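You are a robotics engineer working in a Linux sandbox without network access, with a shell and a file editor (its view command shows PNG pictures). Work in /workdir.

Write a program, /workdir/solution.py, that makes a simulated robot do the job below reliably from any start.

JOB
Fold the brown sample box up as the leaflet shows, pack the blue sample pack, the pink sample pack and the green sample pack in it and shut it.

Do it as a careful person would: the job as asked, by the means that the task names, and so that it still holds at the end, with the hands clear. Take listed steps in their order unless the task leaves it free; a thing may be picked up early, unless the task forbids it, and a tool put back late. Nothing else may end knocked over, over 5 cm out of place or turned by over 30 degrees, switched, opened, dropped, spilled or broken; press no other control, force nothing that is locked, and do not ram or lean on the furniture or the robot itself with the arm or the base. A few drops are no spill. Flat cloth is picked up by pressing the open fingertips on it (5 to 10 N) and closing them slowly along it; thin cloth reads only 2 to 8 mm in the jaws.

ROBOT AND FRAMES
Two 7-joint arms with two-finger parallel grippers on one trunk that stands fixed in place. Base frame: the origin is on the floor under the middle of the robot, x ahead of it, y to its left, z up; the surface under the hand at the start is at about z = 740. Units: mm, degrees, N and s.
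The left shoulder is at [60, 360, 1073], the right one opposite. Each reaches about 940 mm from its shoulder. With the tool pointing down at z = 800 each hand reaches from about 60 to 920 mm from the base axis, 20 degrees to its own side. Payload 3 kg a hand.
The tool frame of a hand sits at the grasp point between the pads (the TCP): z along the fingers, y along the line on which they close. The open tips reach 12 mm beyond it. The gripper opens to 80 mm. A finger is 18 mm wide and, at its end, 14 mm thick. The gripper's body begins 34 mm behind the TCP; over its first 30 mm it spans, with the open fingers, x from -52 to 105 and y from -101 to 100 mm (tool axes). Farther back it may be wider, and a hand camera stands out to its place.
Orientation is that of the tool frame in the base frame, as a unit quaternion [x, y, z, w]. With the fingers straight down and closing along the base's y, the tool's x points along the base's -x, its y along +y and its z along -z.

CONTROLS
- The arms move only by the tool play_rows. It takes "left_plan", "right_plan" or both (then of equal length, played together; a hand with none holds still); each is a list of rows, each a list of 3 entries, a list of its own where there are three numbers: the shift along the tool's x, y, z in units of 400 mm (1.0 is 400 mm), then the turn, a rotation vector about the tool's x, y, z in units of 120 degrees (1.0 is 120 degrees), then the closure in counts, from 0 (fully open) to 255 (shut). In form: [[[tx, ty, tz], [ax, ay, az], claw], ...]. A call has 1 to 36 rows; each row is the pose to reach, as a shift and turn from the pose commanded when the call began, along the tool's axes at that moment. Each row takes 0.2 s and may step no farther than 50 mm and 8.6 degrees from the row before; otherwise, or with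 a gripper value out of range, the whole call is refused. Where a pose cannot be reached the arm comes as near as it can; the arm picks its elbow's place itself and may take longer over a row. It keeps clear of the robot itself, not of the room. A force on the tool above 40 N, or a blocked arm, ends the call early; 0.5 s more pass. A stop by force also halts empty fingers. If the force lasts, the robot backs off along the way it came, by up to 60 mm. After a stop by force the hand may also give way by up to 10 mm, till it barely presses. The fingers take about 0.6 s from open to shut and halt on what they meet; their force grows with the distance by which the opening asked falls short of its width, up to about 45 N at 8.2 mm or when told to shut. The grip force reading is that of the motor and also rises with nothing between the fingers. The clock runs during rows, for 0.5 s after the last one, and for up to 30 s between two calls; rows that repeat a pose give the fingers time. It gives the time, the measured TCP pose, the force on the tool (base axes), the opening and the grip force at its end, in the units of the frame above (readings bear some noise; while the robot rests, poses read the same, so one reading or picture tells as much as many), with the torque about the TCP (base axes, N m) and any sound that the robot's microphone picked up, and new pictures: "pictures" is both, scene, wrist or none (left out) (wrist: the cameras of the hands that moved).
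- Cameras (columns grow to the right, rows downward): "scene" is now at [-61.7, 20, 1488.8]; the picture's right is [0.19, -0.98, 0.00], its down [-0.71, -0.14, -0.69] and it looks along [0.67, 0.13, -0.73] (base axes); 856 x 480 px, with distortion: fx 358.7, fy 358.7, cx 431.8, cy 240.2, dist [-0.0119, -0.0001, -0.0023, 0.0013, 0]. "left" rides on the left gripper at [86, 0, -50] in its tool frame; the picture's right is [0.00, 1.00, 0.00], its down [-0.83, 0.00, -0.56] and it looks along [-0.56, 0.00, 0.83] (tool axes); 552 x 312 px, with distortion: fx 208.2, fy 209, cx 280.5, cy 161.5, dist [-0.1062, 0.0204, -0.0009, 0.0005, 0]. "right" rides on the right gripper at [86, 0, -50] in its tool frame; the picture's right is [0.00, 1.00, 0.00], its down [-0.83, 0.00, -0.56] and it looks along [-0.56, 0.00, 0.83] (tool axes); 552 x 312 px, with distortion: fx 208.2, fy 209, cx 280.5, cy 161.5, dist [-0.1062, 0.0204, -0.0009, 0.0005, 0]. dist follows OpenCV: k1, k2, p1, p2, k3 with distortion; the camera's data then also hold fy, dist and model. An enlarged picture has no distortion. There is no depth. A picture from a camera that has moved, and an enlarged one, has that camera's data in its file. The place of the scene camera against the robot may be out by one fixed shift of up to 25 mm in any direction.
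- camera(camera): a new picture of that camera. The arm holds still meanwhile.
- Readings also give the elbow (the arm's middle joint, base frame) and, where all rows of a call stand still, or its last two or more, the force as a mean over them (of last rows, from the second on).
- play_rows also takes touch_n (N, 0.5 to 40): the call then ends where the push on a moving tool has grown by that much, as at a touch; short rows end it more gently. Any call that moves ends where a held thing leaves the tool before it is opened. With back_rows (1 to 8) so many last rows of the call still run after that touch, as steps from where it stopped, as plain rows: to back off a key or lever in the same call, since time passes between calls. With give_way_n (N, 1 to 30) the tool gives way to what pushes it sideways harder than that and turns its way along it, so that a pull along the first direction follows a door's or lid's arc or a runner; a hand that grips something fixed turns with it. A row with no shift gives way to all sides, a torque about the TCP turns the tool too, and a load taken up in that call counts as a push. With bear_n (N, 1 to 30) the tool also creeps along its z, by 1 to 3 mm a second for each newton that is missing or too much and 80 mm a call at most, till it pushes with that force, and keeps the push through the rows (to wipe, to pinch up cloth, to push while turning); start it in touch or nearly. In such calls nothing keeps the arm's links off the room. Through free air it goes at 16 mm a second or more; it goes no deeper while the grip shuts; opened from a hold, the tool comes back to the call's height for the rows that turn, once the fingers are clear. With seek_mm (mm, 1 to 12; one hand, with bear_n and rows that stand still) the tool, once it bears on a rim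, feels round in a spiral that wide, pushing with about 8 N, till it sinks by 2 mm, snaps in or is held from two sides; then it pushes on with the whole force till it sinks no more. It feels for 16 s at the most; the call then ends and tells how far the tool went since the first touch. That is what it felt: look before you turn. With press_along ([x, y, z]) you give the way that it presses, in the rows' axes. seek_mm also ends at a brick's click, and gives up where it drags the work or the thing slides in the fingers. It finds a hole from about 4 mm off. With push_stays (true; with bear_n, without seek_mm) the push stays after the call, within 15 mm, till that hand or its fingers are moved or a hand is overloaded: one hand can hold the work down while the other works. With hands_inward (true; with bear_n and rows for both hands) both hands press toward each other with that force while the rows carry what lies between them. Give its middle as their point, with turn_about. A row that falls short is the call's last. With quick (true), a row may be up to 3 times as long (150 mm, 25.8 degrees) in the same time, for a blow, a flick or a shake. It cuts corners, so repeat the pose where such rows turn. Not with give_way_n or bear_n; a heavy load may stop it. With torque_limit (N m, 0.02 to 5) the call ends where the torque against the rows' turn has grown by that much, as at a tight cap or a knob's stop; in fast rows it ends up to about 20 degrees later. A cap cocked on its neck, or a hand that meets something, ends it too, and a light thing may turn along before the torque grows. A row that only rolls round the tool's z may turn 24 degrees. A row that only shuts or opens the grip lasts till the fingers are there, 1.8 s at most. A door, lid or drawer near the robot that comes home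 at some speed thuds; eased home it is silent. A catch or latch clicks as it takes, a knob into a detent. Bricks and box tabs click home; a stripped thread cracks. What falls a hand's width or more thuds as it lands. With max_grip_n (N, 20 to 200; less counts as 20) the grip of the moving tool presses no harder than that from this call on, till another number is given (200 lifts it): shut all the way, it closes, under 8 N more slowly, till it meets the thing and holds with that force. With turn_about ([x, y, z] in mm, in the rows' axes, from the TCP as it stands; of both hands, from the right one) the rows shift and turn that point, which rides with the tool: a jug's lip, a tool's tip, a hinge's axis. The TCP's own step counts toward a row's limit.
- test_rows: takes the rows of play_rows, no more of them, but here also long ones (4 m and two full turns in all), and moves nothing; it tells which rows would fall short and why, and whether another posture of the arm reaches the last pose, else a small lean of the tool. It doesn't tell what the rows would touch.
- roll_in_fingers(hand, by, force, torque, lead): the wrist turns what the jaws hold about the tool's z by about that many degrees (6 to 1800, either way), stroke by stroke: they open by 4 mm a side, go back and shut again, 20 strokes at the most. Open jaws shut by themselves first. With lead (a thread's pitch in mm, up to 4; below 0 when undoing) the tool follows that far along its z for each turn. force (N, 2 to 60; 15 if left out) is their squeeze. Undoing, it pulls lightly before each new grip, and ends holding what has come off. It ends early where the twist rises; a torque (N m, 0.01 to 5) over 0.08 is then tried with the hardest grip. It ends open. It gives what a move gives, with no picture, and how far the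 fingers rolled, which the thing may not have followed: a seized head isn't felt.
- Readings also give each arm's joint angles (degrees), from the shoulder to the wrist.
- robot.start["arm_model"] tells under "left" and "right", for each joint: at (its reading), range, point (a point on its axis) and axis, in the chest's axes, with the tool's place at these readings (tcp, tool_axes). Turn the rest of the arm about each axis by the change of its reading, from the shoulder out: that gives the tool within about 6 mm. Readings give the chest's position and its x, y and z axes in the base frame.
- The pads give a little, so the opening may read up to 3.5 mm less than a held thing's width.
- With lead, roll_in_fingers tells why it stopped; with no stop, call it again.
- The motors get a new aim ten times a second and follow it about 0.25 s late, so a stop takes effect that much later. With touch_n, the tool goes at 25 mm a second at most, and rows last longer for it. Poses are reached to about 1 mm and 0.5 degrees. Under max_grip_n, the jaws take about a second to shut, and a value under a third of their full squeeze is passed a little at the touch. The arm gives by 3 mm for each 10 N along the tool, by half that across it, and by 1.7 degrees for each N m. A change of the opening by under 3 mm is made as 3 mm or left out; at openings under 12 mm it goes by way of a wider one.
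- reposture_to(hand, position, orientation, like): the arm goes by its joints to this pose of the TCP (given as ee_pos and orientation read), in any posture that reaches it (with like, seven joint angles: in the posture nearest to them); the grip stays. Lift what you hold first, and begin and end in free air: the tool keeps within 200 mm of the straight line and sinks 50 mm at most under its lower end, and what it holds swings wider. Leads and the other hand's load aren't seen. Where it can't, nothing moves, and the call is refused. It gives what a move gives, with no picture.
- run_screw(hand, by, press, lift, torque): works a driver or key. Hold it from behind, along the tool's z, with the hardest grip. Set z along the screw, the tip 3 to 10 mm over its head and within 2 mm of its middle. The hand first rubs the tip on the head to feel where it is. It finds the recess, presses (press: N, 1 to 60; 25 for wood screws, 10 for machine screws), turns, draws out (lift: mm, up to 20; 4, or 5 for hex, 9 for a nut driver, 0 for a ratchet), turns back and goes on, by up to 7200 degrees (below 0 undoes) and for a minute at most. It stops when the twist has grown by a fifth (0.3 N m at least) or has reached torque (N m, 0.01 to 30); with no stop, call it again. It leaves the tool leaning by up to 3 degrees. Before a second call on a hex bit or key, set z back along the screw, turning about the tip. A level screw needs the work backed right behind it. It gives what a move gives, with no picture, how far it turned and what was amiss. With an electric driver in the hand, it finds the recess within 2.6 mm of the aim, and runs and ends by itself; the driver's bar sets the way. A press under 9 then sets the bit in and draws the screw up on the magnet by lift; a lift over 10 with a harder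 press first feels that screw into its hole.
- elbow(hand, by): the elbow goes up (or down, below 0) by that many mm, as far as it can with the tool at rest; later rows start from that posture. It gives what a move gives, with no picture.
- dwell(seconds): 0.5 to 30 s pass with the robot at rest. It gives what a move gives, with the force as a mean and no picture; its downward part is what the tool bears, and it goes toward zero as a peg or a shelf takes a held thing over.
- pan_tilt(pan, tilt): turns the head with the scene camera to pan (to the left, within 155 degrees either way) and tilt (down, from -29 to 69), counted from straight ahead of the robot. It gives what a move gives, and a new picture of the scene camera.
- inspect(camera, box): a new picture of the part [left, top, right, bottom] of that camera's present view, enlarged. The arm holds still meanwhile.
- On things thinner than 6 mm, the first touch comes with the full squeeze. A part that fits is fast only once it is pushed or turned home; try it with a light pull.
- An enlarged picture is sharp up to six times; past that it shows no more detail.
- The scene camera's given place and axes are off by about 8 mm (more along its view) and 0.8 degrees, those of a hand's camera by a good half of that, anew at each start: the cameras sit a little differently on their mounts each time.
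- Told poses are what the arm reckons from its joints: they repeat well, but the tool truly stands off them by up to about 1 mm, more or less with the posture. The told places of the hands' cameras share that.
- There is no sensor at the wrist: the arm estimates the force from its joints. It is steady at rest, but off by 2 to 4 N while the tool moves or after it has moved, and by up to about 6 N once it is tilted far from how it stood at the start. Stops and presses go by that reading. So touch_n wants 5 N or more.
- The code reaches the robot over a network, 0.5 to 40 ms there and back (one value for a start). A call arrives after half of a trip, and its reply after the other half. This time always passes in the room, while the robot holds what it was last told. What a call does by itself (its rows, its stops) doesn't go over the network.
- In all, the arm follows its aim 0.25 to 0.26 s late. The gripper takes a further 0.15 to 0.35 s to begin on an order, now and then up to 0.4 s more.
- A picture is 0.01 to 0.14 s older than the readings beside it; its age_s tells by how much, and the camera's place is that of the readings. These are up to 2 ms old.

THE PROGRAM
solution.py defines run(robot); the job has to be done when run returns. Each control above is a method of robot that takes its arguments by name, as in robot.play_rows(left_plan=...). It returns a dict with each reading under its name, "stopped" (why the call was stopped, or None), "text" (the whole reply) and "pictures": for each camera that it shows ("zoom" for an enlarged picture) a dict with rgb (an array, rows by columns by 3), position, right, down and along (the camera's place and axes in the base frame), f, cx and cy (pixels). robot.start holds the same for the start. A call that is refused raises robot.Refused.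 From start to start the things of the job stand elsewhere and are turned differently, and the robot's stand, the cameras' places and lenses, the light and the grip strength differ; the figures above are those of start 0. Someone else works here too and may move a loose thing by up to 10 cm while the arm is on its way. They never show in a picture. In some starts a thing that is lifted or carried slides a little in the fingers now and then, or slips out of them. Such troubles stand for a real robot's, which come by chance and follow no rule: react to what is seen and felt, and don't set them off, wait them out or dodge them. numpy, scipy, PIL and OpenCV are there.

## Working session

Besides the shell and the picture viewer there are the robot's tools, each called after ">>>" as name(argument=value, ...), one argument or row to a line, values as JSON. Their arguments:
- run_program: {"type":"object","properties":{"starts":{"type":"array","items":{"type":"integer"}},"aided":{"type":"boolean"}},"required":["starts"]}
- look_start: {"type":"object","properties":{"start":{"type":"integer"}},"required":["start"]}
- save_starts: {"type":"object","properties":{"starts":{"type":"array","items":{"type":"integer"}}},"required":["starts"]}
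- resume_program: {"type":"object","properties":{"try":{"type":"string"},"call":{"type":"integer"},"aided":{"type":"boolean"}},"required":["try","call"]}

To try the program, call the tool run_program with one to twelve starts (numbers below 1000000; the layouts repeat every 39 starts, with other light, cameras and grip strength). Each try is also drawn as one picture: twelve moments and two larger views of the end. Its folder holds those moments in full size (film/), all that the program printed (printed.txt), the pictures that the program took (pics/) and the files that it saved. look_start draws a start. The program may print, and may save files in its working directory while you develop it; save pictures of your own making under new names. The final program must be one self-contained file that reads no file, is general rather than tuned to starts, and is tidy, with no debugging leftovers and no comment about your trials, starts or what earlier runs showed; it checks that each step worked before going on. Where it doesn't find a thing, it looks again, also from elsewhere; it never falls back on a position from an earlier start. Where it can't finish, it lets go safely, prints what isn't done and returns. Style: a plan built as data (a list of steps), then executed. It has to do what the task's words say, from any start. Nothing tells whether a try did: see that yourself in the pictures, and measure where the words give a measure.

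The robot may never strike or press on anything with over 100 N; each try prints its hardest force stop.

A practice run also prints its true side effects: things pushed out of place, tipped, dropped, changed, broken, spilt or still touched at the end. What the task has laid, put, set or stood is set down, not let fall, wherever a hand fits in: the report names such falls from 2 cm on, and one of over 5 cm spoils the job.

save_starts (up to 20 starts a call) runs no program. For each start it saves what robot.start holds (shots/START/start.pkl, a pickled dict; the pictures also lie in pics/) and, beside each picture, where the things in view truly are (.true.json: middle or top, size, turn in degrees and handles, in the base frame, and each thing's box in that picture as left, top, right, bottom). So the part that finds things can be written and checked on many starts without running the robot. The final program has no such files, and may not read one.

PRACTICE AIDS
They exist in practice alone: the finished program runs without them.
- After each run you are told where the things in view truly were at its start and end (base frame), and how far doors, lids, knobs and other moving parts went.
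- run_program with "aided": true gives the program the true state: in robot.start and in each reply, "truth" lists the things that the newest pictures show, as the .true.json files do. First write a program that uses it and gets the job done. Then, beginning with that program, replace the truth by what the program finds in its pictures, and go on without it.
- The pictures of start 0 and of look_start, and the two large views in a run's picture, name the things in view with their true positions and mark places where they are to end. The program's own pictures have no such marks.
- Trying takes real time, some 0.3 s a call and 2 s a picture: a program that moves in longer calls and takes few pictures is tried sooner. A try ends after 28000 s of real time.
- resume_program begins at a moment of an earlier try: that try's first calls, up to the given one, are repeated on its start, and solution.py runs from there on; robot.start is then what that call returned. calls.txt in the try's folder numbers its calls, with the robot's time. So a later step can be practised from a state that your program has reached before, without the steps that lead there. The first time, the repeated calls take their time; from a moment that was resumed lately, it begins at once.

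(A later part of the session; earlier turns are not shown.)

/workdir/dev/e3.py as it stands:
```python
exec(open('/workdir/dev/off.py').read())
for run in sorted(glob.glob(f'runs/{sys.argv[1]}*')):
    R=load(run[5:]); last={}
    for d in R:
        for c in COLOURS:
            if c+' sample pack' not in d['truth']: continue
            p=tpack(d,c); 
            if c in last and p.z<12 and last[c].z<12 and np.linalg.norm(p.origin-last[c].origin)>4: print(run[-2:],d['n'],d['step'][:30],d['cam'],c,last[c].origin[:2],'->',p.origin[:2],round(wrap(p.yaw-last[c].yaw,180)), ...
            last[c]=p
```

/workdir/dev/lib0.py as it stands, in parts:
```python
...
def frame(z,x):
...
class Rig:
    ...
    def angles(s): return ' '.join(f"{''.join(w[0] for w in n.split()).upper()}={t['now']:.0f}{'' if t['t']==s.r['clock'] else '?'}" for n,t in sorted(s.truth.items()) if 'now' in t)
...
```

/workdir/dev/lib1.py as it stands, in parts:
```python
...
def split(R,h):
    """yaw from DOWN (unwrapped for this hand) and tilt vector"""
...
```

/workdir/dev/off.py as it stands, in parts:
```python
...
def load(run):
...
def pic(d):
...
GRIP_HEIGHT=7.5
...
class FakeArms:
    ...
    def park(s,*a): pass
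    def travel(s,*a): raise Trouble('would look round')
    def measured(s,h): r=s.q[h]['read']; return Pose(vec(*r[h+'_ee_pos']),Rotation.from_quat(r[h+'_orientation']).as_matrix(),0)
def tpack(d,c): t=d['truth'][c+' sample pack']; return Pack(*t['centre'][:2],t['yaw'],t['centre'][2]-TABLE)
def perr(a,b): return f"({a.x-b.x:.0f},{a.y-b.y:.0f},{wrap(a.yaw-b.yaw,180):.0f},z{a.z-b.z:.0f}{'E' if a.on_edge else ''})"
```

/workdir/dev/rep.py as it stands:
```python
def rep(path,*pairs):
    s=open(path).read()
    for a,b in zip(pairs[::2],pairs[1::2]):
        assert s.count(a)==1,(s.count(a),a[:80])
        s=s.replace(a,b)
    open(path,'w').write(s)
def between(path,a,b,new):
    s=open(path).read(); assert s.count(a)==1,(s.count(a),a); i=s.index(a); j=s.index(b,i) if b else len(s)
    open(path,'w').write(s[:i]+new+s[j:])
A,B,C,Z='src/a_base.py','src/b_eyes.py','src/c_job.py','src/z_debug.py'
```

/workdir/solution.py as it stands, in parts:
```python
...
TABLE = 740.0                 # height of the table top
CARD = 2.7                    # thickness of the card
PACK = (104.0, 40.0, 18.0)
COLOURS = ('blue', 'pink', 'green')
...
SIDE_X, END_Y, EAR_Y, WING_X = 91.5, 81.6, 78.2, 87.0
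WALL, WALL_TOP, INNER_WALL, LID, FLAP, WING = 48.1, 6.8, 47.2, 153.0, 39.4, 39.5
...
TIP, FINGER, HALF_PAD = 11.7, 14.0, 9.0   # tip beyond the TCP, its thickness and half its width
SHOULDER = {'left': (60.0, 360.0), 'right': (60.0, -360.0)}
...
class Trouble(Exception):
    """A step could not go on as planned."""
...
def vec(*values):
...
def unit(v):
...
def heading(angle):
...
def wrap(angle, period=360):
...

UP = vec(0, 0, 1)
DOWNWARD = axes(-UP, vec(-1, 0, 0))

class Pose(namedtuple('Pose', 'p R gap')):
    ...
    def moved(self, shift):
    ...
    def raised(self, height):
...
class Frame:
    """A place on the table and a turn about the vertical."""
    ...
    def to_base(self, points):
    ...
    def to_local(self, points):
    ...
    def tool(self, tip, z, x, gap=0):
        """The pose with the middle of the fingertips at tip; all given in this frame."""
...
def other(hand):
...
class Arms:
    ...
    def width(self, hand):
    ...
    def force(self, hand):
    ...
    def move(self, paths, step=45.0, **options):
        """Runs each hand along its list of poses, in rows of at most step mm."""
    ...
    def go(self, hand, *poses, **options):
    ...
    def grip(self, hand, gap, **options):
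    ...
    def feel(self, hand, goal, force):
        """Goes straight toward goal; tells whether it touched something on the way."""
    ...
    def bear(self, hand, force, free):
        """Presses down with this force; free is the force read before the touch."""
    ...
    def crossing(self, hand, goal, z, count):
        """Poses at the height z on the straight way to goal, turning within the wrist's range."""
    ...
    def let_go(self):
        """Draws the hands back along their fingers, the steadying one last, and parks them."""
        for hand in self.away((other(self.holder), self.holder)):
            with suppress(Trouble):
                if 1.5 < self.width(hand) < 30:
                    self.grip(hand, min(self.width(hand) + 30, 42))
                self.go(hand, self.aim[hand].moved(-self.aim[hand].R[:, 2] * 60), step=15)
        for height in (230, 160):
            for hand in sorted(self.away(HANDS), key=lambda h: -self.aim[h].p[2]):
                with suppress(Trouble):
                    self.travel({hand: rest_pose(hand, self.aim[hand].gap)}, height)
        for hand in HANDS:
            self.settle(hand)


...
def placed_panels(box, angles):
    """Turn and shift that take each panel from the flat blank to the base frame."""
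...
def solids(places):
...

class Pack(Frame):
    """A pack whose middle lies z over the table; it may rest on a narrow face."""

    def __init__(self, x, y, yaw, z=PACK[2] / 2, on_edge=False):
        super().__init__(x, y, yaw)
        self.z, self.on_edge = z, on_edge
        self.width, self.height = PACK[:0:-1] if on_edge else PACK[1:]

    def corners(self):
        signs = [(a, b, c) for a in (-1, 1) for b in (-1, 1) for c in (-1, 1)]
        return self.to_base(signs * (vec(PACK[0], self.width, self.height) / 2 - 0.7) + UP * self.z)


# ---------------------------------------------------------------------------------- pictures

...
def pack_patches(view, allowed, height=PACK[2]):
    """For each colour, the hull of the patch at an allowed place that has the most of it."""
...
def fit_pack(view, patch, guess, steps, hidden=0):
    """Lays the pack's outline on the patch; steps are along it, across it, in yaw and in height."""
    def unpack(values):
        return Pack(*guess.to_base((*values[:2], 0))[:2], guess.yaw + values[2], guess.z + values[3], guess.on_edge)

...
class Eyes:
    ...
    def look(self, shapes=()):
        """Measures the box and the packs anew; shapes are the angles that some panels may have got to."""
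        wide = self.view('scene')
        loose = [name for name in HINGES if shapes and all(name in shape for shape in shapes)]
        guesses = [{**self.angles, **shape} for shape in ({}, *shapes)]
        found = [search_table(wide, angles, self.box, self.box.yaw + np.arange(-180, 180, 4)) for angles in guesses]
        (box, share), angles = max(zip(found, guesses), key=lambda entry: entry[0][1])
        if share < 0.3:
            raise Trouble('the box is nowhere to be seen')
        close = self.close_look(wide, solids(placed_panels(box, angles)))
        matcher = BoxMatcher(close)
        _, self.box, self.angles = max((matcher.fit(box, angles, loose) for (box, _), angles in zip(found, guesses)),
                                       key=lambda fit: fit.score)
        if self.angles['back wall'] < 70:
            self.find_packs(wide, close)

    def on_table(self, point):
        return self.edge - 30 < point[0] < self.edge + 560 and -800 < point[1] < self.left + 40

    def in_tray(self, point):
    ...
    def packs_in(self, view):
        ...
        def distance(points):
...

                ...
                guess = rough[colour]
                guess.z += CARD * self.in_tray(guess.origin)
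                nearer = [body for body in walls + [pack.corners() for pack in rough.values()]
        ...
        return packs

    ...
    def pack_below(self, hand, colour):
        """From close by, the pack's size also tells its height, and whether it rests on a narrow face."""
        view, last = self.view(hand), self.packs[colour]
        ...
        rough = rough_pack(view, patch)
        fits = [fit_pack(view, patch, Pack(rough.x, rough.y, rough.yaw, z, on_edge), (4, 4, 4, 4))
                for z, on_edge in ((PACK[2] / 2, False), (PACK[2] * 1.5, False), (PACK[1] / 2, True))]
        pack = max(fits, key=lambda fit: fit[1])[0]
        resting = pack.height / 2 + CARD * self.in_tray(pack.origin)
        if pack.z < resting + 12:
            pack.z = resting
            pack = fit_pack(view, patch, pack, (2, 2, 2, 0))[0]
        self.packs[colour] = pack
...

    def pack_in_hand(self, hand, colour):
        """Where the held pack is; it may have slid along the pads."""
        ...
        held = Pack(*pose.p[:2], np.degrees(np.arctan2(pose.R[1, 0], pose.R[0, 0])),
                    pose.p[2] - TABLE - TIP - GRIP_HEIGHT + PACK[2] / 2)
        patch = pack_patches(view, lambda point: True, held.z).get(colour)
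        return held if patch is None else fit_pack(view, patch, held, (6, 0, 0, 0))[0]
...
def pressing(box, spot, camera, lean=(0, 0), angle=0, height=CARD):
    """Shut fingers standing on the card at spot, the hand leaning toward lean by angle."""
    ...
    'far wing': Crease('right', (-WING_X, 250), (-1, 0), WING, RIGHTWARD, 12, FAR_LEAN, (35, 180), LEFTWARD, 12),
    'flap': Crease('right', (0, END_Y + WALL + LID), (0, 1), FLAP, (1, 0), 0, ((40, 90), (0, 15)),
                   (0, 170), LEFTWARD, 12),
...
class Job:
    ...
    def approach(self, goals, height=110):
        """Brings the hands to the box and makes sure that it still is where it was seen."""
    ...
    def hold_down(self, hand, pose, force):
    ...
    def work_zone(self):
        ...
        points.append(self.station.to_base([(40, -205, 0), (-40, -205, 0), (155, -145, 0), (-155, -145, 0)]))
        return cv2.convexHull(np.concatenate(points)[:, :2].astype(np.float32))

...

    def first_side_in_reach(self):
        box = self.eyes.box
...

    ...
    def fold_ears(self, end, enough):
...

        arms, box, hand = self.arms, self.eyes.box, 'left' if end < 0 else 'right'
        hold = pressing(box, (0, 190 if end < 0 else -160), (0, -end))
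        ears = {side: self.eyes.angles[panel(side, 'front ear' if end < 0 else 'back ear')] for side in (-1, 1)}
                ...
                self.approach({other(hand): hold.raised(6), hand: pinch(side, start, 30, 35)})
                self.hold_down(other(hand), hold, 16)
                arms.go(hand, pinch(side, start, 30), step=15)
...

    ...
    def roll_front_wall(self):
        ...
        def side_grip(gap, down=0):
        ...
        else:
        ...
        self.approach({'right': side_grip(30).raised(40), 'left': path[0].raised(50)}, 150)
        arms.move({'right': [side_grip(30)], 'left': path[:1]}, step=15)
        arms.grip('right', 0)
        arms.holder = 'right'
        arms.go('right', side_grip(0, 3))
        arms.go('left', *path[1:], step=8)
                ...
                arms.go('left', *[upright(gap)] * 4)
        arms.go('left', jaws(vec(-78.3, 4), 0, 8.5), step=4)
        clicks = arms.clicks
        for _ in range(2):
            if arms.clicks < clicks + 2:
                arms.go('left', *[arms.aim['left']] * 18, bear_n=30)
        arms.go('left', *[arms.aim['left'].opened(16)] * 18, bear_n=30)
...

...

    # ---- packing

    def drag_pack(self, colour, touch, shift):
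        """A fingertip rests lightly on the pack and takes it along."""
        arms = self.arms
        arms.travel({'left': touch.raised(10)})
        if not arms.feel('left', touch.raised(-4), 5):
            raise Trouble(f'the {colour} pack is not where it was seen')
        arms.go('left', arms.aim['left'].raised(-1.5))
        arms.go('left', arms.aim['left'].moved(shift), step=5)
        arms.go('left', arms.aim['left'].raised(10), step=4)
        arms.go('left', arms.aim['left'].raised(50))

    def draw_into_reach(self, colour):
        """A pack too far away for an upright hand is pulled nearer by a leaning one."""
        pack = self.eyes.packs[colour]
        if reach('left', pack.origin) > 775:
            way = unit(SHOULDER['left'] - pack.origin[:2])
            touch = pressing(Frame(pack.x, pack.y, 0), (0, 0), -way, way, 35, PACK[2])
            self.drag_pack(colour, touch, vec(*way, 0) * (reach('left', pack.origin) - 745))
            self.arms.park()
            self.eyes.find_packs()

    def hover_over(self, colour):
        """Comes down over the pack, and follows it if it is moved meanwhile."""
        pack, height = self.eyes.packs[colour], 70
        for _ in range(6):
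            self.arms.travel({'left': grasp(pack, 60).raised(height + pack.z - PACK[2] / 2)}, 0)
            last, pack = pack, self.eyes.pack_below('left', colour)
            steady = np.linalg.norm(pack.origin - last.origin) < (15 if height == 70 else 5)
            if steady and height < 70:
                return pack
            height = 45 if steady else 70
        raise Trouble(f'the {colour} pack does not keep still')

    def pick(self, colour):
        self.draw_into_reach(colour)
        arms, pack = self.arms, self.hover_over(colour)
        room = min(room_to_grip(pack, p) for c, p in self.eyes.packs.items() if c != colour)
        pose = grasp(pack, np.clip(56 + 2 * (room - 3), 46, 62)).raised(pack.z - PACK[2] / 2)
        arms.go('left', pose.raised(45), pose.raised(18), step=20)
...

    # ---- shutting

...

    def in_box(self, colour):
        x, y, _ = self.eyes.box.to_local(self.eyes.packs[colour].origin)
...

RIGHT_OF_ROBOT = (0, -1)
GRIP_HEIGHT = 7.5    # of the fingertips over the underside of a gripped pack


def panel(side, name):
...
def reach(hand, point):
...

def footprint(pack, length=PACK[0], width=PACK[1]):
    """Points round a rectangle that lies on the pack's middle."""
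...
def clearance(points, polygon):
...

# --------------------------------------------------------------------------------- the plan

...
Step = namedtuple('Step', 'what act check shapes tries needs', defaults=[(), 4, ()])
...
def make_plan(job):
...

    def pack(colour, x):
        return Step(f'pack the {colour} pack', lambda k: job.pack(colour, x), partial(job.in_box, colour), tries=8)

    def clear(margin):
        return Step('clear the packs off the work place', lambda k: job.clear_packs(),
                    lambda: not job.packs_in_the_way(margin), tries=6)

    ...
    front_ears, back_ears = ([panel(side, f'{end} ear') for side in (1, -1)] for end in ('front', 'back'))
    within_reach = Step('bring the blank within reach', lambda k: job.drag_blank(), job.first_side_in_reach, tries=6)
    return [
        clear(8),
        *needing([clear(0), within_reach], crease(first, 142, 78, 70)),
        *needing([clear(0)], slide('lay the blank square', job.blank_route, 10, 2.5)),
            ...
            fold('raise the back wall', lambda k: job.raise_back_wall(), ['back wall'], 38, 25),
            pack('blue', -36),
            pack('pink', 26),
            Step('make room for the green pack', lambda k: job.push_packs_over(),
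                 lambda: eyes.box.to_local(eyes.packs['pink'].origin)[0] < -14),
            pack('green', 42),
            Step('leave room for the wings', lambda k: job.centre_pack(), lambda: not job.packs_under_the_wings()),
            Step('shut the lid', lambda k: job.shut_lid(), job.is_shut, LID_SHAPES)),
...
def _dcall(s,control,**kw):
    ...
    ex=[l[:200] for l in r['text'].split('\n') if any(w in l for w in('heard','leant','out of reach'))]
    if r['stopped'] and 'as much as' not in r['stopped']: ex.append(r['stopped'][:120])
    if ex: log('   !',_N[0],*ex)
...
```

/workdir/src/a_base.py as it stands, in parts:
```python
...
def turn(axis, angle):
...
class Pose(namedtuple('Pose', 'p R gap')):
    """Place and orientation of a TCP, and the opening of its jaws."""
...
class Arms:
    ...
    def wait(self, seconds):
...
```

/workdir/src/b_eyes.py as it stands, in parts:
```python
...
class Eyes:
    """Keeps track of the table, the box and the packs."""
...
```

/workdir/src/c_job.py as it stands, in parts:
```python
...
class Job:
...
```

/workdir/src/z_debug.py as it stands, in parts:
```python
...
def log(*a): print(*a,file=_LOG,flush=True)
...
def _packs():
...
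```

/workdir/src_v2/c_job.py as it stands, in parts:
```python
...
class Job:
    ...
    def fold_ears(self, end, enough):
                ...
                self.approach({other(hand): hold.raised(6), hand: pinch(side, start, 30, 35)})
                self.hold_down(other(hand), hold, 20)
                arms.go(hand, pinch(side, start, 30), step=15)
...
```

```bash
cd /workdir && rm -rf src_v3 && cp -r src src_v3 && cat > dev/x2.py <<'EOF'
exec(open('dev/rep.py').read())
# quick fixes
rep(C,"FLAP, (1, 0), 0, ((40, 90), (0, 15)),","FLAP, (1, 0), 10, ((40, 90), (0, 15)),",
 "hold = pressing(box, (0, 190 if end < 0 else -160), (0, -end))","hold = pressing(box, (0, 190 if end < 0 else -160), (0, -end), (0, -end), 10)",
 "self.hold_down(other(hand), hold, 16)","self.hold_down(other(hand), hold, 20)",
 """        arms.go('left', jaws(vec(-78.3, 4), 0, 8.5), step=4)
        clicks = arms.clicks
""","""        clicks = arms.clicks
        arms.go('left', jaws(vec(-78.3, 4), 0, 8.5), step=4)
        arms.bear('left', 26, free)
""",
 """        arms.move({'right': [side_grip(30)], 'left': path[:1]}, step=15)
        arms.grip('right', 0)
        arms.holder = 'right'
""","""        arms.move({'right': [side_grip(30)], 'left': path[:1]}, step=15)
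        arms.grip('right', 0)
        free, arms.holder = arms.force('left'), 'right'
""")
between(C,"        return cv2.convexHull(np.concatenate(points)","    def first_side_in_reach",'''        return np.concatenate(points)

    def packs_in_the_way(self, margin=8):
        zone = self.work_zone()
        return [c for c, pack in self.eyes.packs.items() if clearance(footprint(pack), zone) < margin]

    def free_spot(self, colour):
        """The nearest place for this pack outside the work zone where all packs can still be gripped."""
        def cost(spot):
            return np.linalg.norm(spot.origin - eyes.packs[colour].origin) + 80 * (spot.yaw == 0)

        eyes, zone = self.eyes, self.work_zone()
        others = [pack for c, pack in eyes.packs.items() if c != colour]
        spots = [Pack(x, y, yaw) for yaw in (0, 90) for x in np.arange(eyes.edge + 45, eyes.edge + 350, 15)
                 for y in np.arange(self.station.y + 170, eyes.left - 40, 12)]
        for spot in sorted(spots, key=cost):
            if (in_upright_reach(spot.origin, 25) and clearance(footprint(spot), zone) > 14
                    and all(clearance(a(spot), b(pack)) > 6 for pack in others
                            for a, b in ((footprint, footprint), (jaws_round, footprint), (footprint, jaws_round)))):
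                return spot
        raise Trouble(f'there is no free place for the {colour} pack')

    def lay_aside(self, colour):
        spot = self.free_spot(colour)
        self.pick(colour)
        self.put(colour, spot)

    def clear_packs(self):
        self.lay_aside(min(self.packs_in_the_way(), key=lambda c: reach('left', self.eyes.packs[c].origin)))

''')
between(C,"    # ---- packing","    # ---- shutting",'''    # ---- packing

    def obstacles(self, colour, height):
        """The panels and the other packs that rise more than so far over this pack's underside."""
        eyes = self.eyes
        bodies = solids(placed_panels(eyes.box, eyes.angles))
        bodies += [pack.corners() for c, pack in eyes.packs.items() if c != colour]
        return [body for body in bodies if body[:, 2].max() > TABLE + eyes.packs[colour].underside + height]

    def room_for_jaws(self, colour, shift=0):
        jaws = jaws_round(self.eyes.packs[colour]) + shift
        return min((clearance(jaws, body) for body in self.obstacles(colour, GRIP_HEIGHT)), default=np.inf)

    def drag_pack(self, colour, shift):
        """A fingertip rests lightly on the pack and takes it along; the hand leans where it has to."""
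        arms, pack = self.arms, self.eyes.packs[colour]
        camera, lean, angle = (-1, 0), (0, 0), 0
        if not in_upright_reach(pack.origin):
            lean = unit(SHOULDER['left'] - pack.origin[:2]) * np.sign(reach('left', pack.origin) - np.mean(UPRIGHT_REACH))
            camera, angle = -lean, 35
        touch = pressing(Frame(pack.x, pack.y, 0), 6 * unit(shift)[:2], camera, lean, angle, pack.underside + PACK[2])
        arms.travel({'left': touch.raised(10)})
        if not arms.feel('left', touch.raised(-4), 5):
            raise Trouble(f'the {colour} pack is not where it was seen')
        arms.go('left', arms.aim['left'].raised(-1.5))
        arms.go('left', arms.aim['left'].moved(shift), step=5)
        arms.go('left', arms.aim['left'].raised(10), step=4)
        arms.go('left', arms.aim['left'].raised(50))

    def draw_clear(self, colour):
        """Drags the pack by the shortest free way to where an upright hand has room to grip it."""
        def will_do(shift):
            swept = np.concatenate([footprint(pack) + shift * share for share in (0.2, 1)])
            return (in_upright_reach(pack.origin + shift, 30) and self.eyes.on_table(pack.origin + shift, 45)
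                    and self.room_for_jaws(colour, shift) > 4
                    and all(clearance(swept, body) > min(clearance(footprint(pack), body), 4) - 1 for body in bodies))

        pack, bodies = self.eyes.packs[colour], self.obstacles(colour, 1)
        shifts = (vec(*heading(bearing), 0) * way for way in range(15, 220, 10) for bearing in range(0, 360, 10))
        shift = next(filter(will_do, shifts), None)
        if shift is None:
            raise Trouble(f'the {colour} pack is hemmed in')
        self.drag_pack(colour, shift)
        self.arms.park()
        self.eyes.look()

    def hover_over(self, colour):
        """Comes down over the pack, and follows it if it is moved meanwhile."""
        pack, height = self.eyes.packs[colour], 70
        for _ in range(6):
            self.arms.travel({'left': grasp(pack, 60).raised(height)}, 0)
            last, pack = pack, self.eyes.pack_below('left', colour)
            steady = np.linalg.norm(pack.origin - last.origin) < (15 if height == 70 else 5)
            if steady and height < 70:
                return pack
            height = 45 if steady else 70
        raise Trouble(f'the {colour} pack does not keep still')

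    def pick(self, colour):
        if not in_upright_reach(self.eyes.packs[colour].origin):
            self.draw_clear(colour)
        arms, pack = self.arms, self.hover_over(colour)
        if self.room_for_jaws(colour) < -1:
            self.draw_clear(colour)
            pack = self.hover_over(colour)
        pose = grasp(pack, np.clip(50 + 2 * self.room_for_jaws(colour), 48, 62))
        arms.go('left', pose.raised(45), pose.raised(18), step=20)
        if arms.feel('left', pose, 8):
            raise Trouble(f'the fingers met something beside the {colour} pack')
        arms.grip('left', 0, max_grip_n=25)
        self.check_grip(colour)

    def check_grip(self, colour):
        if abs(self.arms.width('left') - PACK[1]) > 6:
            raise Trouble(f'the {colour} pack is not in the fingers')

    def carry(self, goal, sag):
        """Takes the held pack to above goal, just over the other packs and, near the box, over its walls."""
        tray, poses = self.eyes.box.to_base([(x, y, 0) for x in (-140, 140) for y in (-85, 320)]), []
        for pose in self.arms.crossing('left', goal, goal.p[2], 16):
            height = sag + np.interp(clearance(pose.p[None], tray), (62, 100), (WALL + 13, PACK[2] + 8))
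            poses.append(pose._replace(p=vec(*pose.p[:2], TABLE + height + GRIP_HEIGHT + TIP)))
        self.arms.go('left', *poses)

    def lower(self, colour, place):
        """Brings the held pack down at place; tells whether it got there.  One that leant is pressed level."""
        arms, pose, sag = self.arms, grasp(place, 0), self.eyes.packs[colour].underside
        self.carry(pose, sag)
        self.check_grip(colour)
        held = self.eyes.pack_in_hand('left', colour)
        pose = pose.moved(-pose.R[:, 0] * (pose.R[:, 0] @ (held.origin - arms.measured('left').p)))
        arms.go('left', pose._replace(p=vec(*pose.p[:2], arms.aim['left'].p[2])))
        arms.feel('left', pose.raised(-2), 7)
        if sag > 2 * CARD and (arms.measured('left').p - pose.p)[2] > 5:
            arms.feel('left', pose.raised(-2), 14)
        return (arms.measured('left').p - pose.p)[2] < 14

    def put(self, colour, place):
        """Sets the held pack down at place or, if something is in the way there, back where it was."""
        arms, arrived = self.arms, self.lower(colour, place)
        if not arrived:
            self.lower(colour, self.eyes.packs[colour])
        arms.grip('left', PACK[1] + 4.5, max_grip_n=200)
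        arms.go('left', arms.aim['left'].raised(25), step=8)
        arms.go('left', arms.aim['left'].raised(45))
        if not arrived:
            raise Trouble(f'the {colour} pack met something on its way down')

    def pack(self, colour, x):
        self.pick(colour)
        box = self.eyes.box
        self.put(colour, Pack(*box.to_base((x, 4, 0))[:2], box.yaw + 90, CARD))

    def push_packs_over(self):
        """Slides the first two packs toward the far side, which leaves room for the third."""
        def finger(x):
            return box.tool(vec(x + HALF_PAD, y, 9), -UP, vec(1, 0, 0))

        box = self.eyes.box
        x, y, _ = self.place_of('pink')
        self.approach({'left': finger(x + PACK[1] / 2 + 7).raised(55)})
        if self.arms.feel('left', finger(x + PACK[1] / 2 + 7), 8):
            raise Trouble('the fingers met something beside the pink pack')
        self.arms.go('left', finger(2), step=5)
        self.arms.go('left', finger(9), finger(9).raised(70), step=20)

    def packs_under_the_wings(self):
        return [colour for colour in COLOURS if abs(self.place_of(colour)[0]) > 56]

    def centre_pack(self):
        colour = self.packs_under_the_wings()[0]
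        x = self.place_of(colour)[0]
        self.drag_pack(colour, self.eyes.box.R @ vec(np.sign(x) * 48 - x, 0, 0))

''')
between(C,"    def in_box(self","RIGHT_OF_ROBOT =",'''    def place_of(self, colour):
        return self.eyes.box.to_local(self.eyes.packs[colour].origin)

    def off_the_tray(self, colour):
        return clearance(footprint(self.eyes.packs[colour]), footprint(self.eyes.box, 2 * SIDE_X, 2 * END_Y)) > 12

    def packed(self, colour, most):
        """The pack lies square in the tray, on the near side of those packed before it and short of x = most."""
        least = max([-75] + [self.place_of(c)[0] + PACK[1] - 7 for c in COLOURS[:COLOURS.index(colour)]])
        (x, y, _), askew = self.place_of(colour), wrap(self.eyes.packs[colour].yaw - self.eyes.box.yaw - 90, 180)
        return least < x < most and abs(y - 4) < 17 and abs(askew) < 12


''')
between(C,"def footprint(pack","# --------------------------------------------------------------------------------- the plan",'''def in_upright_reach(point, margin=0):
    return UPRIGHT_REACH[0] + margin < reach('left', point) < UPRIGHT_REACH[1] - margin


def footprint(frame, length=PACK[0], width=PACK[1]):
    return frame.to_base([(a * length / 2, b * width / 2, 0) for a in (-1, 1) for b in (-1, 1)])


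def jaws_round(pack):
    """The footprint of jaws that stand open 8 mm to either side of the pack."""
    return footprint(pack, 2 * HALF_PAD, PACK[1] + 2 * (8 + FINGER))


def grasp(pack, gap):
    camera = 1 if abs(wrap(pack.yaw - 80)) < 90 else -1
    return pack.tool(vec(0, 0, pack.underside + GRIP_HEIGHT), -UP, vec(camera, 0, 0), gap)


''')
rep(C,"""GRIP_HEIGHT = 7.5    # of the fingertips over the underside of a gripped pack
""","""GRIP_HEIGHT = 7.5             # of the fingertips over the underside of a gripped pack
UPRIGHT_REACH = (320, 775)    # from the shoulder, for a hand that points straight down at the table
""",
"""    def pack(colour, x):
        return Step(f'pack the {colour} pack', lambda k: job.pack(colour, x), partial(job.in_box, colour), tries=8)
""","""    def pack(colour, x, most, *needs):
        aside = Step(f'take the {colour} pack out again', lambda k: job.lay_aside(colour), partial(job.off_the_tray, colour))
        return Step(f'pack the {colour} pack', lambda k: job.pack(colour, x), partial(job.packed, colour, most),
                    tries=8, needs=(aside, *needs))
""",
"lambda: not job.packs_in_the_way(margin), tries=6)","lambda: not job.packs_in_the_way(margin), tries=10)",
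"""    within_reach = Step('bring""","""    blue = pack('blue', -36, -29)
    room = Step('make room for the green pack', lambda k: job.push_packs_over(), lambda: job.place_of('pink')[0] < -14)
    nearer = Step('bring""",
"[clear(0), within_reach]","[clear(0), nearer]",
"""            pack('blue', -36),
            pack('pink', 26),
            Step('make room for the green pack', lambda k: job.push_packs_over(),
                 lambda: eyes.box.to_local(eyes.packs['pink'].origin)[0] < -14),
            pack('green', 42),
""","""            blue,
            pack('pink', 26, 40, blue),
            room,
            pack('green', 42, 75, room),
""",
"lambda k: job.clear_packs(),\n","lambda k: job.clear_packs(),\n")
rep(C,"        self.lay_aside(min(self.packs_in_the_way(), key","        self.lay_aside(min(self.packs_in_the_way(), key")
rep(A,"""UP = vec(0, 0, 1)
""",'''def clearance(a, b):
    """The distance, seen from above, between the hulls of two sets of points; below 0 where they overlap."""
    return ((b[:, :2] @ BEARINGS).min(0) - (a[:, :2] @ BEARINGS).max(0)).max()


BEARINGS = heading(np.arange(0, 360, 0.5))
UP = vec(0, 0, 1)
''',
"""            with suppress(Trouble):
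                if 1.5 < self.width(hand) < 30:
                    self.grip(hand, min(self.width(hand) + 30, 42))
""","""            with suppress(Trouble):
                if self.width(hand) > 30 and self.aim[hand].gap == 0:
                    self.feel(hand, self.aim[hand].raised(TABLE - self.aim[hand].p[2]), 7)
                    self.grip(hand, self.width(hand) + 6, max_grip_n=200)
                elif 1.5 < self.width(hand) < 30:
                    self.grip(hand, min(self.width(hand) + 30, 42))
""",
'''"""Draws the hands back along their fingers, the steadying one last, and parks them."""''',
'''"""Sets down what is held, draws the hands back along their fingers (the steadying one last) and parks them."""''')
between(B,"class Pack(Frame):","# ---------------------------------------------------------------------------------- pictures",'''class Pack(Frame):
    """A pack whose underside lies so far over the table."""

    def __init__(self, x, y, yaw, underside=0.0):
        super().__init__(x, y, yaw)
        self.underside = underside

    def corners(self):
        signs = [(a, b, c) for a in (-1, 1) for b in (-1, 1) for c in (-1, 1)]
        return self.to_base(signs * (vec(*PACK) / 2 - 0.7) + UP * (self.underside + PACK[2] / 2))


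''')
rep(B,"guess.z + values[3], guess.on_edge)","guess.underside + values[3])",
"""    def on_table(self, point):
        return self.edge - 30 < point[0] < self.edge + 560 and -800 < point[1] < self.left + 40
""","""    def on_table(self, point, margin=-35):
        return self.edge + margin < point[0] < self.edge + 560 and -800 < point[1] < self.left - margin
""",
"guess.z += CARD * self.in_tray(guess.origin)","guess.underside = CARD * self.in_tray(guess.origin)",
"if self.angles['back wall'] < 70:","if self.angles['lid'] < 10:",
"From close by, the pack's size also tells its height, and whether it rests on a narrow face.","From close by, the pack's size also tells whether it lies on top of something.",
"""        fits = [fit_pack(view, patch, Pack(rough.x, rough.y, rough.yaw, z, on_edge), (4, 4, 4, 4))
                for z, on_edge in ((PACK[2] / 2, False), (PACK[2] * 1.5, False), (PACK[1] / 2, True))]
""","""        fits = [fit_pack(view, patch, Pack(rough.x, rough.y, rough.yaw, height), (4, 4, 4, 4)) for height in (0, PACK[2])]
""",
"""        resting = pack.height / 2 + CARD * self.in_tray(pack.origin)
        if pack.z < resting + 12:
            pack.z = resting
""","""        floor = CARD * self.in_tray(pack.origin)
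        if pack.underside < floor + 12:
            pack.underside = floor
""",
"""pose.p[2] - TABLE - TIP - GRIP_HEIGHT + PACK[2] / 2)
        patch = pack_patches(view, lambda point: True, held.z).get(colour)""","""pose.p[2] - TABLE - TIP - GRIP_HEIGHT)
        patch = pack_patches(view, lambda point: True, held.underside + PACK[2] / 2).get(colour)""")
rep('dev/off.py',"t['centre'][2]-TABLE)","t['centre'][2]-TABLE-9)","z{a.z-b.z:.0f}{'E' if a.on_edge else ''})","z{a.underside-b.underside:.0f})")
rep(Z,"    if r['stopped'] and 'as much as' not in r['stopped']: ex.append(r['stopped'][:120])","    if r['stopped'] and 'as much as' not in r['stopped']: ex.append(r['stopped'][:70]+' '+''.join(l[-24:] for l in r['text'].split('\\n') if 'hardest' in l))")
EOF
python3 dev/x2.py && ./mk b_eyes "VERBOSE=('',)" && grep -n "\.z\b\|on_edge\|move_pack\|draw_into\|room_to_grip\|in_box\|holds_pack" solution.py; sed -i 's/if 0: pass//' dev/e3.py; grep -n "shut the lid\|pack the blue" runs/071_start42/log.txt runs/071_start54/log.txt; ./S 071 | grep ==
```

```text
runs/071_start42/log.txt:221:278 t546 pack the blue pack 
runs/071_start42/log.txt:279:349 t658 shut the lid 
runs/071_start54/log.txt:250:309 t582 pack the blue pack 
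runs/071_start54/log.txt:308:381 t692 shut the lid 
== 071_start40 edge 534 left 400 station 614 -40 box(727,-223,174)   b(148,-403,9,69) p(15,-413,9,73) g(-81,-475,9,-74) err(-2.1,-0.6,-0.1)
== 071_start42 edge 390 left 352 station 570 -40 box(628,-247,162)   b(245,-283,9,-17) p(108,-406,9,71) g(17,-326,9,33) err(-0.6,-1.0,-0.6)
== 071_start43 edge 438 left 500 station 570 -40 box(626,-77,152)   b(192,-172,9,-79) p(-0,-257,9,-68) g(47,-429,9,85) err(-1.5,-1.2,-0.1)
== 071_start44 edge 438 left 500 station 570 -40 box(666,-47,197)   b(60,-281,9,22) p(-90,-368,9,-33) g(-210,-338,9,-74) err(0.6,-2.1,0.3)
== 071_start45 edge 386 left 300 station 531 -45 box(572,-347,216)   b(-147,-237,9,51) p(-408,-193,9,-39) g(-220,-155,9,-48) err(-0.6,-0.2,0.1)
== 071_start47 edge 390 left 352 station 567 -40 box(636,-311,187)   b(-31,-292,9,55) p(84,-339,9,84) g(-188,-354,9,10) err(0.1,-0.6,0.1)
== 071_start51 edge 490 left 352 station 570 -40 box(650,-188,200)   b(-30,-307,9,8) p(-273,-116,9,45) g(-185,-186,9,83) err(2.1,-0.4,0.1)
== 071_start54 edge 246 left 404 station 435 -40 box(516,-193,171)   b(222,-307,9,47) p(114,-211,9,-4) g(81,-316,9,-78) err(2.0,1.8,-0.4)
== 071_start62 edge 438 left 348 station 570 -40 box(606,-230,148)   b(248,-214,9,-57) p(137,-245,9,-89) g(-73,-352,9,72) err(1.0,-2.0,0.5)
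== 071_start64 edge 434 left 348 station 570 -40 box(572,-233,179)   b(73,-347,9,-61) p(-216,-256,9,80) g(-97,-302,9,-55) err(-1.4,-1.9,-0.0)
== 071_start66 edge 394 left 296 station 567 -49 box(638,-328,161)   b(102,-353,9,-72) p(26,-260,9,17) g(211,-110,9,11) err(0.2,-2.6,0.1)
== 071_start69 edge 342 left 452 station 523 -40 box(572,-144,167)   b(225,-369,9,-72) p(107,-295,9,7) g(-24,-343,9,-79) err(0.1,-0.4,0.0)
```

```bash
cd /workdir && cat >> src/z_debug.py <<'EOF'
DROPS=[]
_carryp=Job.carry
def _dcarry(s,goal,sag):
    B=s.eyes.box
    if DROPS and abs(B.to_local(goal.p)[1])<30 and 'pack the '+DROPS[0][0] in _STEP[0]:
        _,x,y,dyaw=DROPS.pop(0); log('   DROP',x,y,dyaw)
        _carryp(s,Pose(B.to_base((x,y,goal.p[2]-TABLE)),turn(UP,dyaw)@goal.R,0),sag); s.arms.grip('left',50); s.arms.wait(1); s.arms.grip('left',0)
    _carryp(s,goal,sag)
Job.carry=_dcarry
_pb=Eyes.pack_below
def _dpb(s,hand,c):
    p=_pb(s,hand,c); q=s.box.to_local(p.origin)
    if DROPS or p.underside>3: log(f'   below {c} ({q[0]:.0f},{q[1]:.0f},{p.underside+9:.0f},{wrap(p.yaw-s.box.yaw,180):.0f}) true',_packs())
    return p
Eyes.pack_below=_dpb
EOF
./mr 071_start42 278 'pack the blue' "UNTIL='shut'; DROPS=[('blue',-30,-100,10),('blue',-30,-70,5),('blue',-33,-50,0),('pink',10,-85,15),('pink',5,-40,10),('pink',-20,-10,5),('green',20,-60,10),('green',15,-20,5)]"
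```

```text
state of call 278
```

>>> resume_program(
  try="071_start42",
  call=278,
  aided=true,
)

```text
start 42: the program ran to its end; ended at 1425 s after 562 calls; force stops 0; side effects: blue sample pack was let fall 3 cm into its place; picture: runs/072_start42/film.png
truly, at the start (base frame, mm): brown sample box middle [628.0, -247.0, 741.0], turned 162.0 degrees; blue sample pack middle [483.0, 98.0, 749.0], turned 145.0 degrees; brown sample box inside top [627.0, -248.0, 743.0], turned 162.0 degrees; pink sample pack middle [651.0, 172.0, 749.0], turned -127.0 degrees; green sample pack middle [713.0, 68.0, 749.0], turned -165.0 degrees; brown sample box right side middle [518.0, -210.0, 741.0], turned to 0.0 degrees (shut 90.0, open 0.0); brown sample box right back ear middle [485.0, -310.0, 741.0], turned to 0.0 degrees (shut 90.0, open 0.0); brown sample box right front ear middle [552.0, -108.0, 741.0], turned to -0.0 degrees (shut 90.0, open 0.0); brown sample box back wall middle [594.0, -347.0, 741.0], turned to -0.0 degrees (shut 90.0, open 0.0); brown sample box front wall middle [661.0, -146.0, 741.0], turned to -0.0 degrees (shut 90.0, open 0.0); brown sample box wall top middle [670.0, -120.0, 741.0], turned to -0.0 degrees (shut 90.0, open 0.0); brown sample box inner wall middle [678.0, -95.0, 741.0], turned to 0.0 degrees (shut 90.0, open 0.0); brown sample box right lid wing middle [461.0, -412.0, 741.0], turned to 0.0 degrees (shut 90.0, open 0.0); brown sample box left side middle [737.0, -283.0, 741.0], turned to 0.0 degrees (shut 90.0, open 0.0); brown sample box lid middle [562.0, -442.0, 741.0], turned to 0.0 degrees (shut 90.0, open 0.0); brown sample box left back ear middle [704.0, -383.0, 741.0], turned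 to 0.0 degrees (shut 90.0, open 0.0)
truly, at the end (base frame, mm): brown sample box middle [570.0, -39.0, 741.0], turned 180.0 degrees; blue sample pack middle [597.0, -7.0, 777.0], turned 90.0 degrees; brown sample box inside top [570.0, -41.0, 743.0], turned 180.0 degrees; pink sample pack middle [675.0, 214.0, 749.0], turned -90.0 degrees; green sample pack middle [600.0, 238.0, 749.0], turned -92.0 degrees; brown sample box lid flap middle [570.0, -290.0, 872.0], turned to 52.7 degrees (shut 90.0, open 0.0); brown sample box right lid wing middle [483.0, -217.0, 827.0], turned to 90.2 degrees (shut 90.0, open 0.0); brown sample box lid middle [570.0, -225.0, 810.0], turned to -0.7 degrees (shut 90.0, open 0.0); brown sample box left lid wing middle [657.0, -217.0, 827.0], turned to 91.6 degrees (shut 90.0, open 0.0); brown sample box back wall middle [570.0, -141.0, 755.0], turned to 33.9 degrees (shut 90.0, open 0.0); brown sample box right back ear middle [505.0, -118.0, 766.0], turned to 88.0 degrees (shut 90.0, open 0.0); brown sample box left back ear middle [635.0, -120.0, 766.0], turned to 84.0 degrees (shut 90.0, open 0.0)
truly, parts that move: brown sample box right side turns from 90 (shut) to 0 (open) degrees: 0 at the start, 0 to 137.2 on the way, 88.9 at the end; brown sample box right back ear turns from 90 (shut) to 0 (open) degrees: 0 at the start, -5.5 to 166.8 on the way, 88 at the end; brown sample box right front ear turns from 90 (shut) to 0 (open) degrees: -0 at the start, -5.6 to 137 on the way, 89.6 at the end; brown sample box back wall turns from 90 (shut) to 0 (open) degrees: -0 at the start, -0.4 to 37.6 on the way, 33.9 at the end; brown sample box front wall turns from 90 (shut) to 0 (open) degrees: -0 at the start, -0.8 to 90.8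 on the way, 89.4 at the end; brown sample box wall top turns from 90 (shut) to 0 (open) degrees: -0 at the start, -0.3 to 87.8 on the way, 84.7 at the end; brown sample box inner wall turns from 90 (shut) to 0 (open) degrees: 0 at the start, -0.1 to 112.9 on the way, 94.4 at the end; brown sample box right lid wing turns from 90 (shut) to 0 (open) degrees: 0 at the start, 0 to 156.2 on the way, 90.2 at the end
pack the blue pack: the blue pack is not in the fingers
pack the blue pack: the blue pack is not in the fingers
take the blue pack out again: the blue pack does not keep still
take the blue pack out again: the blue pack does not keep still
take the blue pack out again: the blue pack does not keep still
take the blue pack out again: the blue pack does not keep still
pack the blue pack: the blue pack does not keep still
take the blue pack out again: the blue pack does not keep still
take the blue pack out again: the blue pack does not keep still
take the blue pack out again: the blue pack does not keep still
take the blue pack out again: the blue pack does not keep still
pack the blue pack: the blue pack does not keep still
take the blue pack out again: the blue pack does not keep still
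take the blue pack out again: the blue pack does not keep still
take the blue pack out again: the blue pack does not keep still
take the blue pack out again: the blue pack does not keep still
pack the blue pack: the blue pack does not keep still
take the blue pack out again: the blue pack does not keep still
take the blue pack out again: the blue pack does not keep still
take the blue pack out again: the blue pack does not keep still
take the blue pack out again: the blue pack does not keep still
pack the blue pack: the blue pack does not keep still
take the blue pack out again: the blue pack does not keep still
take the blue pack out again: the blue pack does not keep still
take the blue pack out again: the blue pack does not keep still
take the blue pack out again: the blue pack does not keep still
pack the blue pack: the blue pack does not keep still
Not done: pack the blue pack; pack the pink pack; make room for the green pack; pack the green pack; leave room for the wings; shut the lid
```

```bash
cd /workdir && cat > P <<'EOF'
#!/bin/bash
# pack-related view of the last log
d=${1:-$(ls -d /workdir/runs/* | tail -1)}
grep -v '^      ' $d/log.txt | sed -E 's/ (NS|FS|NFE|FFE|NBE|FBE|WT|IW|NW|FW|F|BW)[0-9]+//g; s/  +/ /g' | cut -c1-${3:-170} | head -${2:-60}
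EOF
chmod +x P; ./P runs/072_start42 48; cat mont.py | head -30; ls runs/072_start42/pics | head -40 | tr '\n' ' '
```

```text
edge 390 left 352 station 570 -40 box(577,-44,177) b(155,-238,9,-87) p(-84,-263,9,-87) g(-8,-283,9,-89) err(0.2,-0.8,0.2) NS+89 FS+89 NFE+90 FFE+90 FW+89
4 t549 pack the blue pack 
 below blue (155,-240,9,-87) true b(155,-238,9,-87) p(-84,-263,9,-87) g(-8,-283,9,-89)
 below blue (155,-240,9,-87) true b(155,-238,9,-87) p(-84,-263,9,-87) g(-8,-283,9,-89)
 DROP -30 -100 10
 TROUBLE the blue pack is not in the fingers
22 t578 NEED# take the blue pack out again <- box(577,-44,177) err(0.2,-1.5,0.0) b(-37,-132,33,-89,t29) p(-84,-263,9,-87) g(-8,-283,9,-89)
 below blue (-34,-135,45,-88) true b(-37,-132,33,-89,t29) p(-84,-263,9,-87) g(-8,-283,9,-89)
 below blue (-35,-136,48,-87) true b(-37,-132,33,-89,t29) p(-84,-263,9,-87) g(-8,-283,9,-89)
 below blue (-35,-136,47,-87) true b(-37,-132,33,-89,t29) p(-84,-263,9,-87) g(-8,-283,9,-89)
 ok box(577,-44,177) b(67,-282,9,-87) p(-84,-263,9,-87) g(-8,-283,9,-89) err(0.2,-1.9,0.0) 
43 t606 pack the blue pack #2 <- box(577,-44,177) err(0.2,-1.9,0.0) b(67,-282,9,-87) p(-84,-263,9,-87) g(-8,-283,9,-89)
 below blue (68,-284,9,-87) true b(67,-282,9,-87) p(-84,-263,9,-87) g(-8,-283,9,-89)
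 below blue (68,-284,9,-88) true b(67,-282,9,-87) p(-84,-263,9,-87) g(-8,-283,9,-89)
 DROP -30 -70 5
 ! 58 stopped in row 12 (left hand): the held thing left the tool; the comma 
66 t641 NEED# put the tray back <- box(587,-69,169) err(-1.0,-3.2,-1.9) 
 ok box(570,-39,180) err(-0.5,-4.1,-2.2) 
76 t657 NEED# take the blue pack out again <- box(570,-39,180) err(-0.5,-4.1,-2.2) b(-27,25,12,-82) p(-105,-253,9,-90) g(-30,-277,9,88)
 below blue (-28,24,12,-80) true b(-27,25,12,-82) p(-105,-253,9,-90) g(-30,-277,9,88)
 below blue (-28,25,12,-79) true b(-27,25,12,-82) p(-105,-253,9,-90) g(-30,-277,9,88)
 ok box(570,-39,180) b(77,-265,9,-90) p(-105,-253,9,-90) g(-30,-277,9,88) err(-0.4,-4.4,-2.2) 
94 t683 pack the blue pack #3 <- box(570,-39,180) err(-0.4,-4.4,-2.2) b(77,-265,9,-90) p(-105,-253,9,-90) g(-30,-277,9,88)
 below blue (88,-267,9,-88) true b(77,-265,9,-90) p(-105,-253,9,-90) g(-30,-277,9,88)
 below blue (89,-268,9,-88) true b(77,-265,9,-90) p(-105,-253,9,-90) g(-30,-277,9,88)
 DROP -33 -50 0
 TROUBLE the blue pack is not in the fingers
112 t712 NEED# take the blue pack out again <- box(570,-39,180) err(-0.4,-5.0,-2.4) b(-27,-32,37,-90,t30) p(-105,-253,9,-90) g(-30,-277,9,88)
 below blue (-3,-30,12,-49) true b(-27,-32,37,-90,t30) p(-105,-253,9,-90) g(-30,-277,9,88)
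 below blue (-50,-39,12,43) true b(-27,-32,37,-90,t30) p(-105,-253,9,-90) g(-30,-277,9,88)
 below blue (7,-38,12,-45) true b(-27,-32,37,-90,t30) p(-105,-253,9,-90) g(-30,-277,9,88)
 below blue (-54,-39,12,40) true b(-27,-32,37,-90,t30) p(-105,-253,9,-90) g(-30,-277,9,88)
 below blue (9,-39,12,-46) true b(-27,-32,37,-90,t30) p(-105,-253,9,-90) g(-30,-277,9,88)
 below blue (-54,-40,12,37) true b(-27,-32,37,-90,t30) p(-105,-253,9,-90) g(-30,-277,9,88)
 TROUBLE the blue pack does not keep still
130 t740 NEED# take the blue pack out again #2 <- box(570,-39,180) err(-0.4,-4.6,-2.4) b(-27,-32,37,-90,t30) p(-105,-253,9,-90) g(-30,-277,9,88)
 below blue (-2,-31,12,-48) true b(-27,-32,37,-90,t30) p(-105,-253,9,-90) g(-30,-277,9,88)
 below blue (-52,-40,12,41) true b(-27,-32,37,-90,t30) p(-105,-253,9,-90) g(-30,-277,9,88)
 below blue (8,-39,12,-44) true b(-27,-32,37,-90,t30) p(-105,-253,9,-90) g(-30,-277,9,88)
 below blue (-54,-40,12,39) true b(-27,-32,37,-90,t30) p(-105,-253,9,-90) g(-30,-277,9,88)
 below blue (8,-39,12,-45) true b(-27,-32,37,-90,t30) p(-105,-253,9,-90) g(-30,-277,9,88)
 below blue (-55,-40,12,39) true b(-27,-32,37,-90,t30) p(-105,-253,9,-90) g(-30,-277,9,88)
 TROUBLE the blue pack does not keep still
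148 t769 NEED# take the blue pack out again #3 <- box(570,-39,180) err(-0.4,-4.6,-2.4) b(-27,-32,37,-90,t30) p(-105,-253,9,-90) g(-30,-277,9,88)
 below blue (-2,-29,12,-49) true b(-27,-32,37,-90,t30) p(-105,-253,9,-90) g(-30,-277,9,88)
 below blue (-52,-40,12,42) true b(-27,-32,37,-90,t30) p(-105,-253,9,-90) g(-30,-277,9,88)
 below blue (7,-38,12,-48) true b(-27,-32,37,-90,t30) p(-105,-253,9,-90) g(-30,-277,9,88)
 below blue (-53,-40,12,39) true b(-27,-32,37,-90,t30) p(-105,-253,9,-90) g(-30,-277,9,88)
import cv2,numpy as np,glob,sys,os
# usage: mont.py run pattern cols [scale] [first last]
run=sorted(glob.glob('runs/*'))[-1] if sys.argv[1]=='-' else glob.glob(f'runs/{int(sys.argv[1]):03d}*')[0]
fs=sorted(glob.glob(f'{run}/{sys.argv[2]}')); cols=int(sys.argv[3]); sc=float(sys.argv[4]) if len(sys.argv)>4 else 1
if len(sys.argv)>5: fs=[fs[i] for i in eval(sys.argv[5])]
ims=[]
for f in fs:
    im=cv2.imread(f); im=cv2.resize(im,None,fx=sc,fy=sc,interpolation=cv2.INTER_AREA)
    if not os.environ.get('RAW'): im=cv2.convertScaleAbs(im,alpha=min(2,115/im.mean()) if im.mean()<115 else 1)
    cv2.putText(im,os.path.basename(f)[:-4],(3,14),0,.5,(0,255,255),1); ims.append(im)
H=max(i.shape[0] for i in ims);W=max(i.shape[1] for i in ims)
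rows=(len(ims)+cols-1)//cols; o=np.zeros((rows*H,cols*W,3),'u1')
for k,i in enumerate(ims): o[k//cols*H:k//cols*H+i.shape[0],k%cols*W:k%cols*W+i.shape[1]]=i
cv2.imwrite('m.png',o); print(run,len(fs),o.shape)
323_zoom.json 323_zoom.png 326_scene.json 326_scene.png 327_zoom.json 327_zoom.png 329_left.json 329_left.png 331_left.json 331_left.png 344_scene.json 344_scene.png 345_zoom.json 345_zoom.png 347_left.json 347_left.png 349_left.json 349_left.png 351_left.json 351_left.png 356_left.json 356_left.png 365_scene.json 365_scene.png 366_zoom.json 366_zoom.png 368_left.json 368_left.png 370_left.json 370_left.png 379_left.json 379_left.png 389_scene.json 389_scene.png 390_zoom.json 390_zoom.png 392_zoom.json 392_zoom.png 399_scene.json 399_scene.png 
```

```bash
cd /workdir && python3 - <<'EOF'
exec(open('/workdir/dev/off.py').read())
R=load('072_start42')
ims=[]
for d in R:
    if d['cam']=='left' and (d['n'] in range(22,28) or d['n'] in range(112,119)):
        ims.append(pic(d)['rgb'][...,::-1]); print(d['n'])
z=[d for d in R if d['cam']=='zoom' and d['n']<113][-1]
ims=[ims[0],ims[2],ims[3],cv2.resize(pic(z)['rgb'][...,::-1],(552,312))]
cv2.imwrite('m.png',np.vstack([np.hstack(ims[:2]),np.hstack(ims[2:4])]))
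EOF
```

```text
24
26
114
116
118
```

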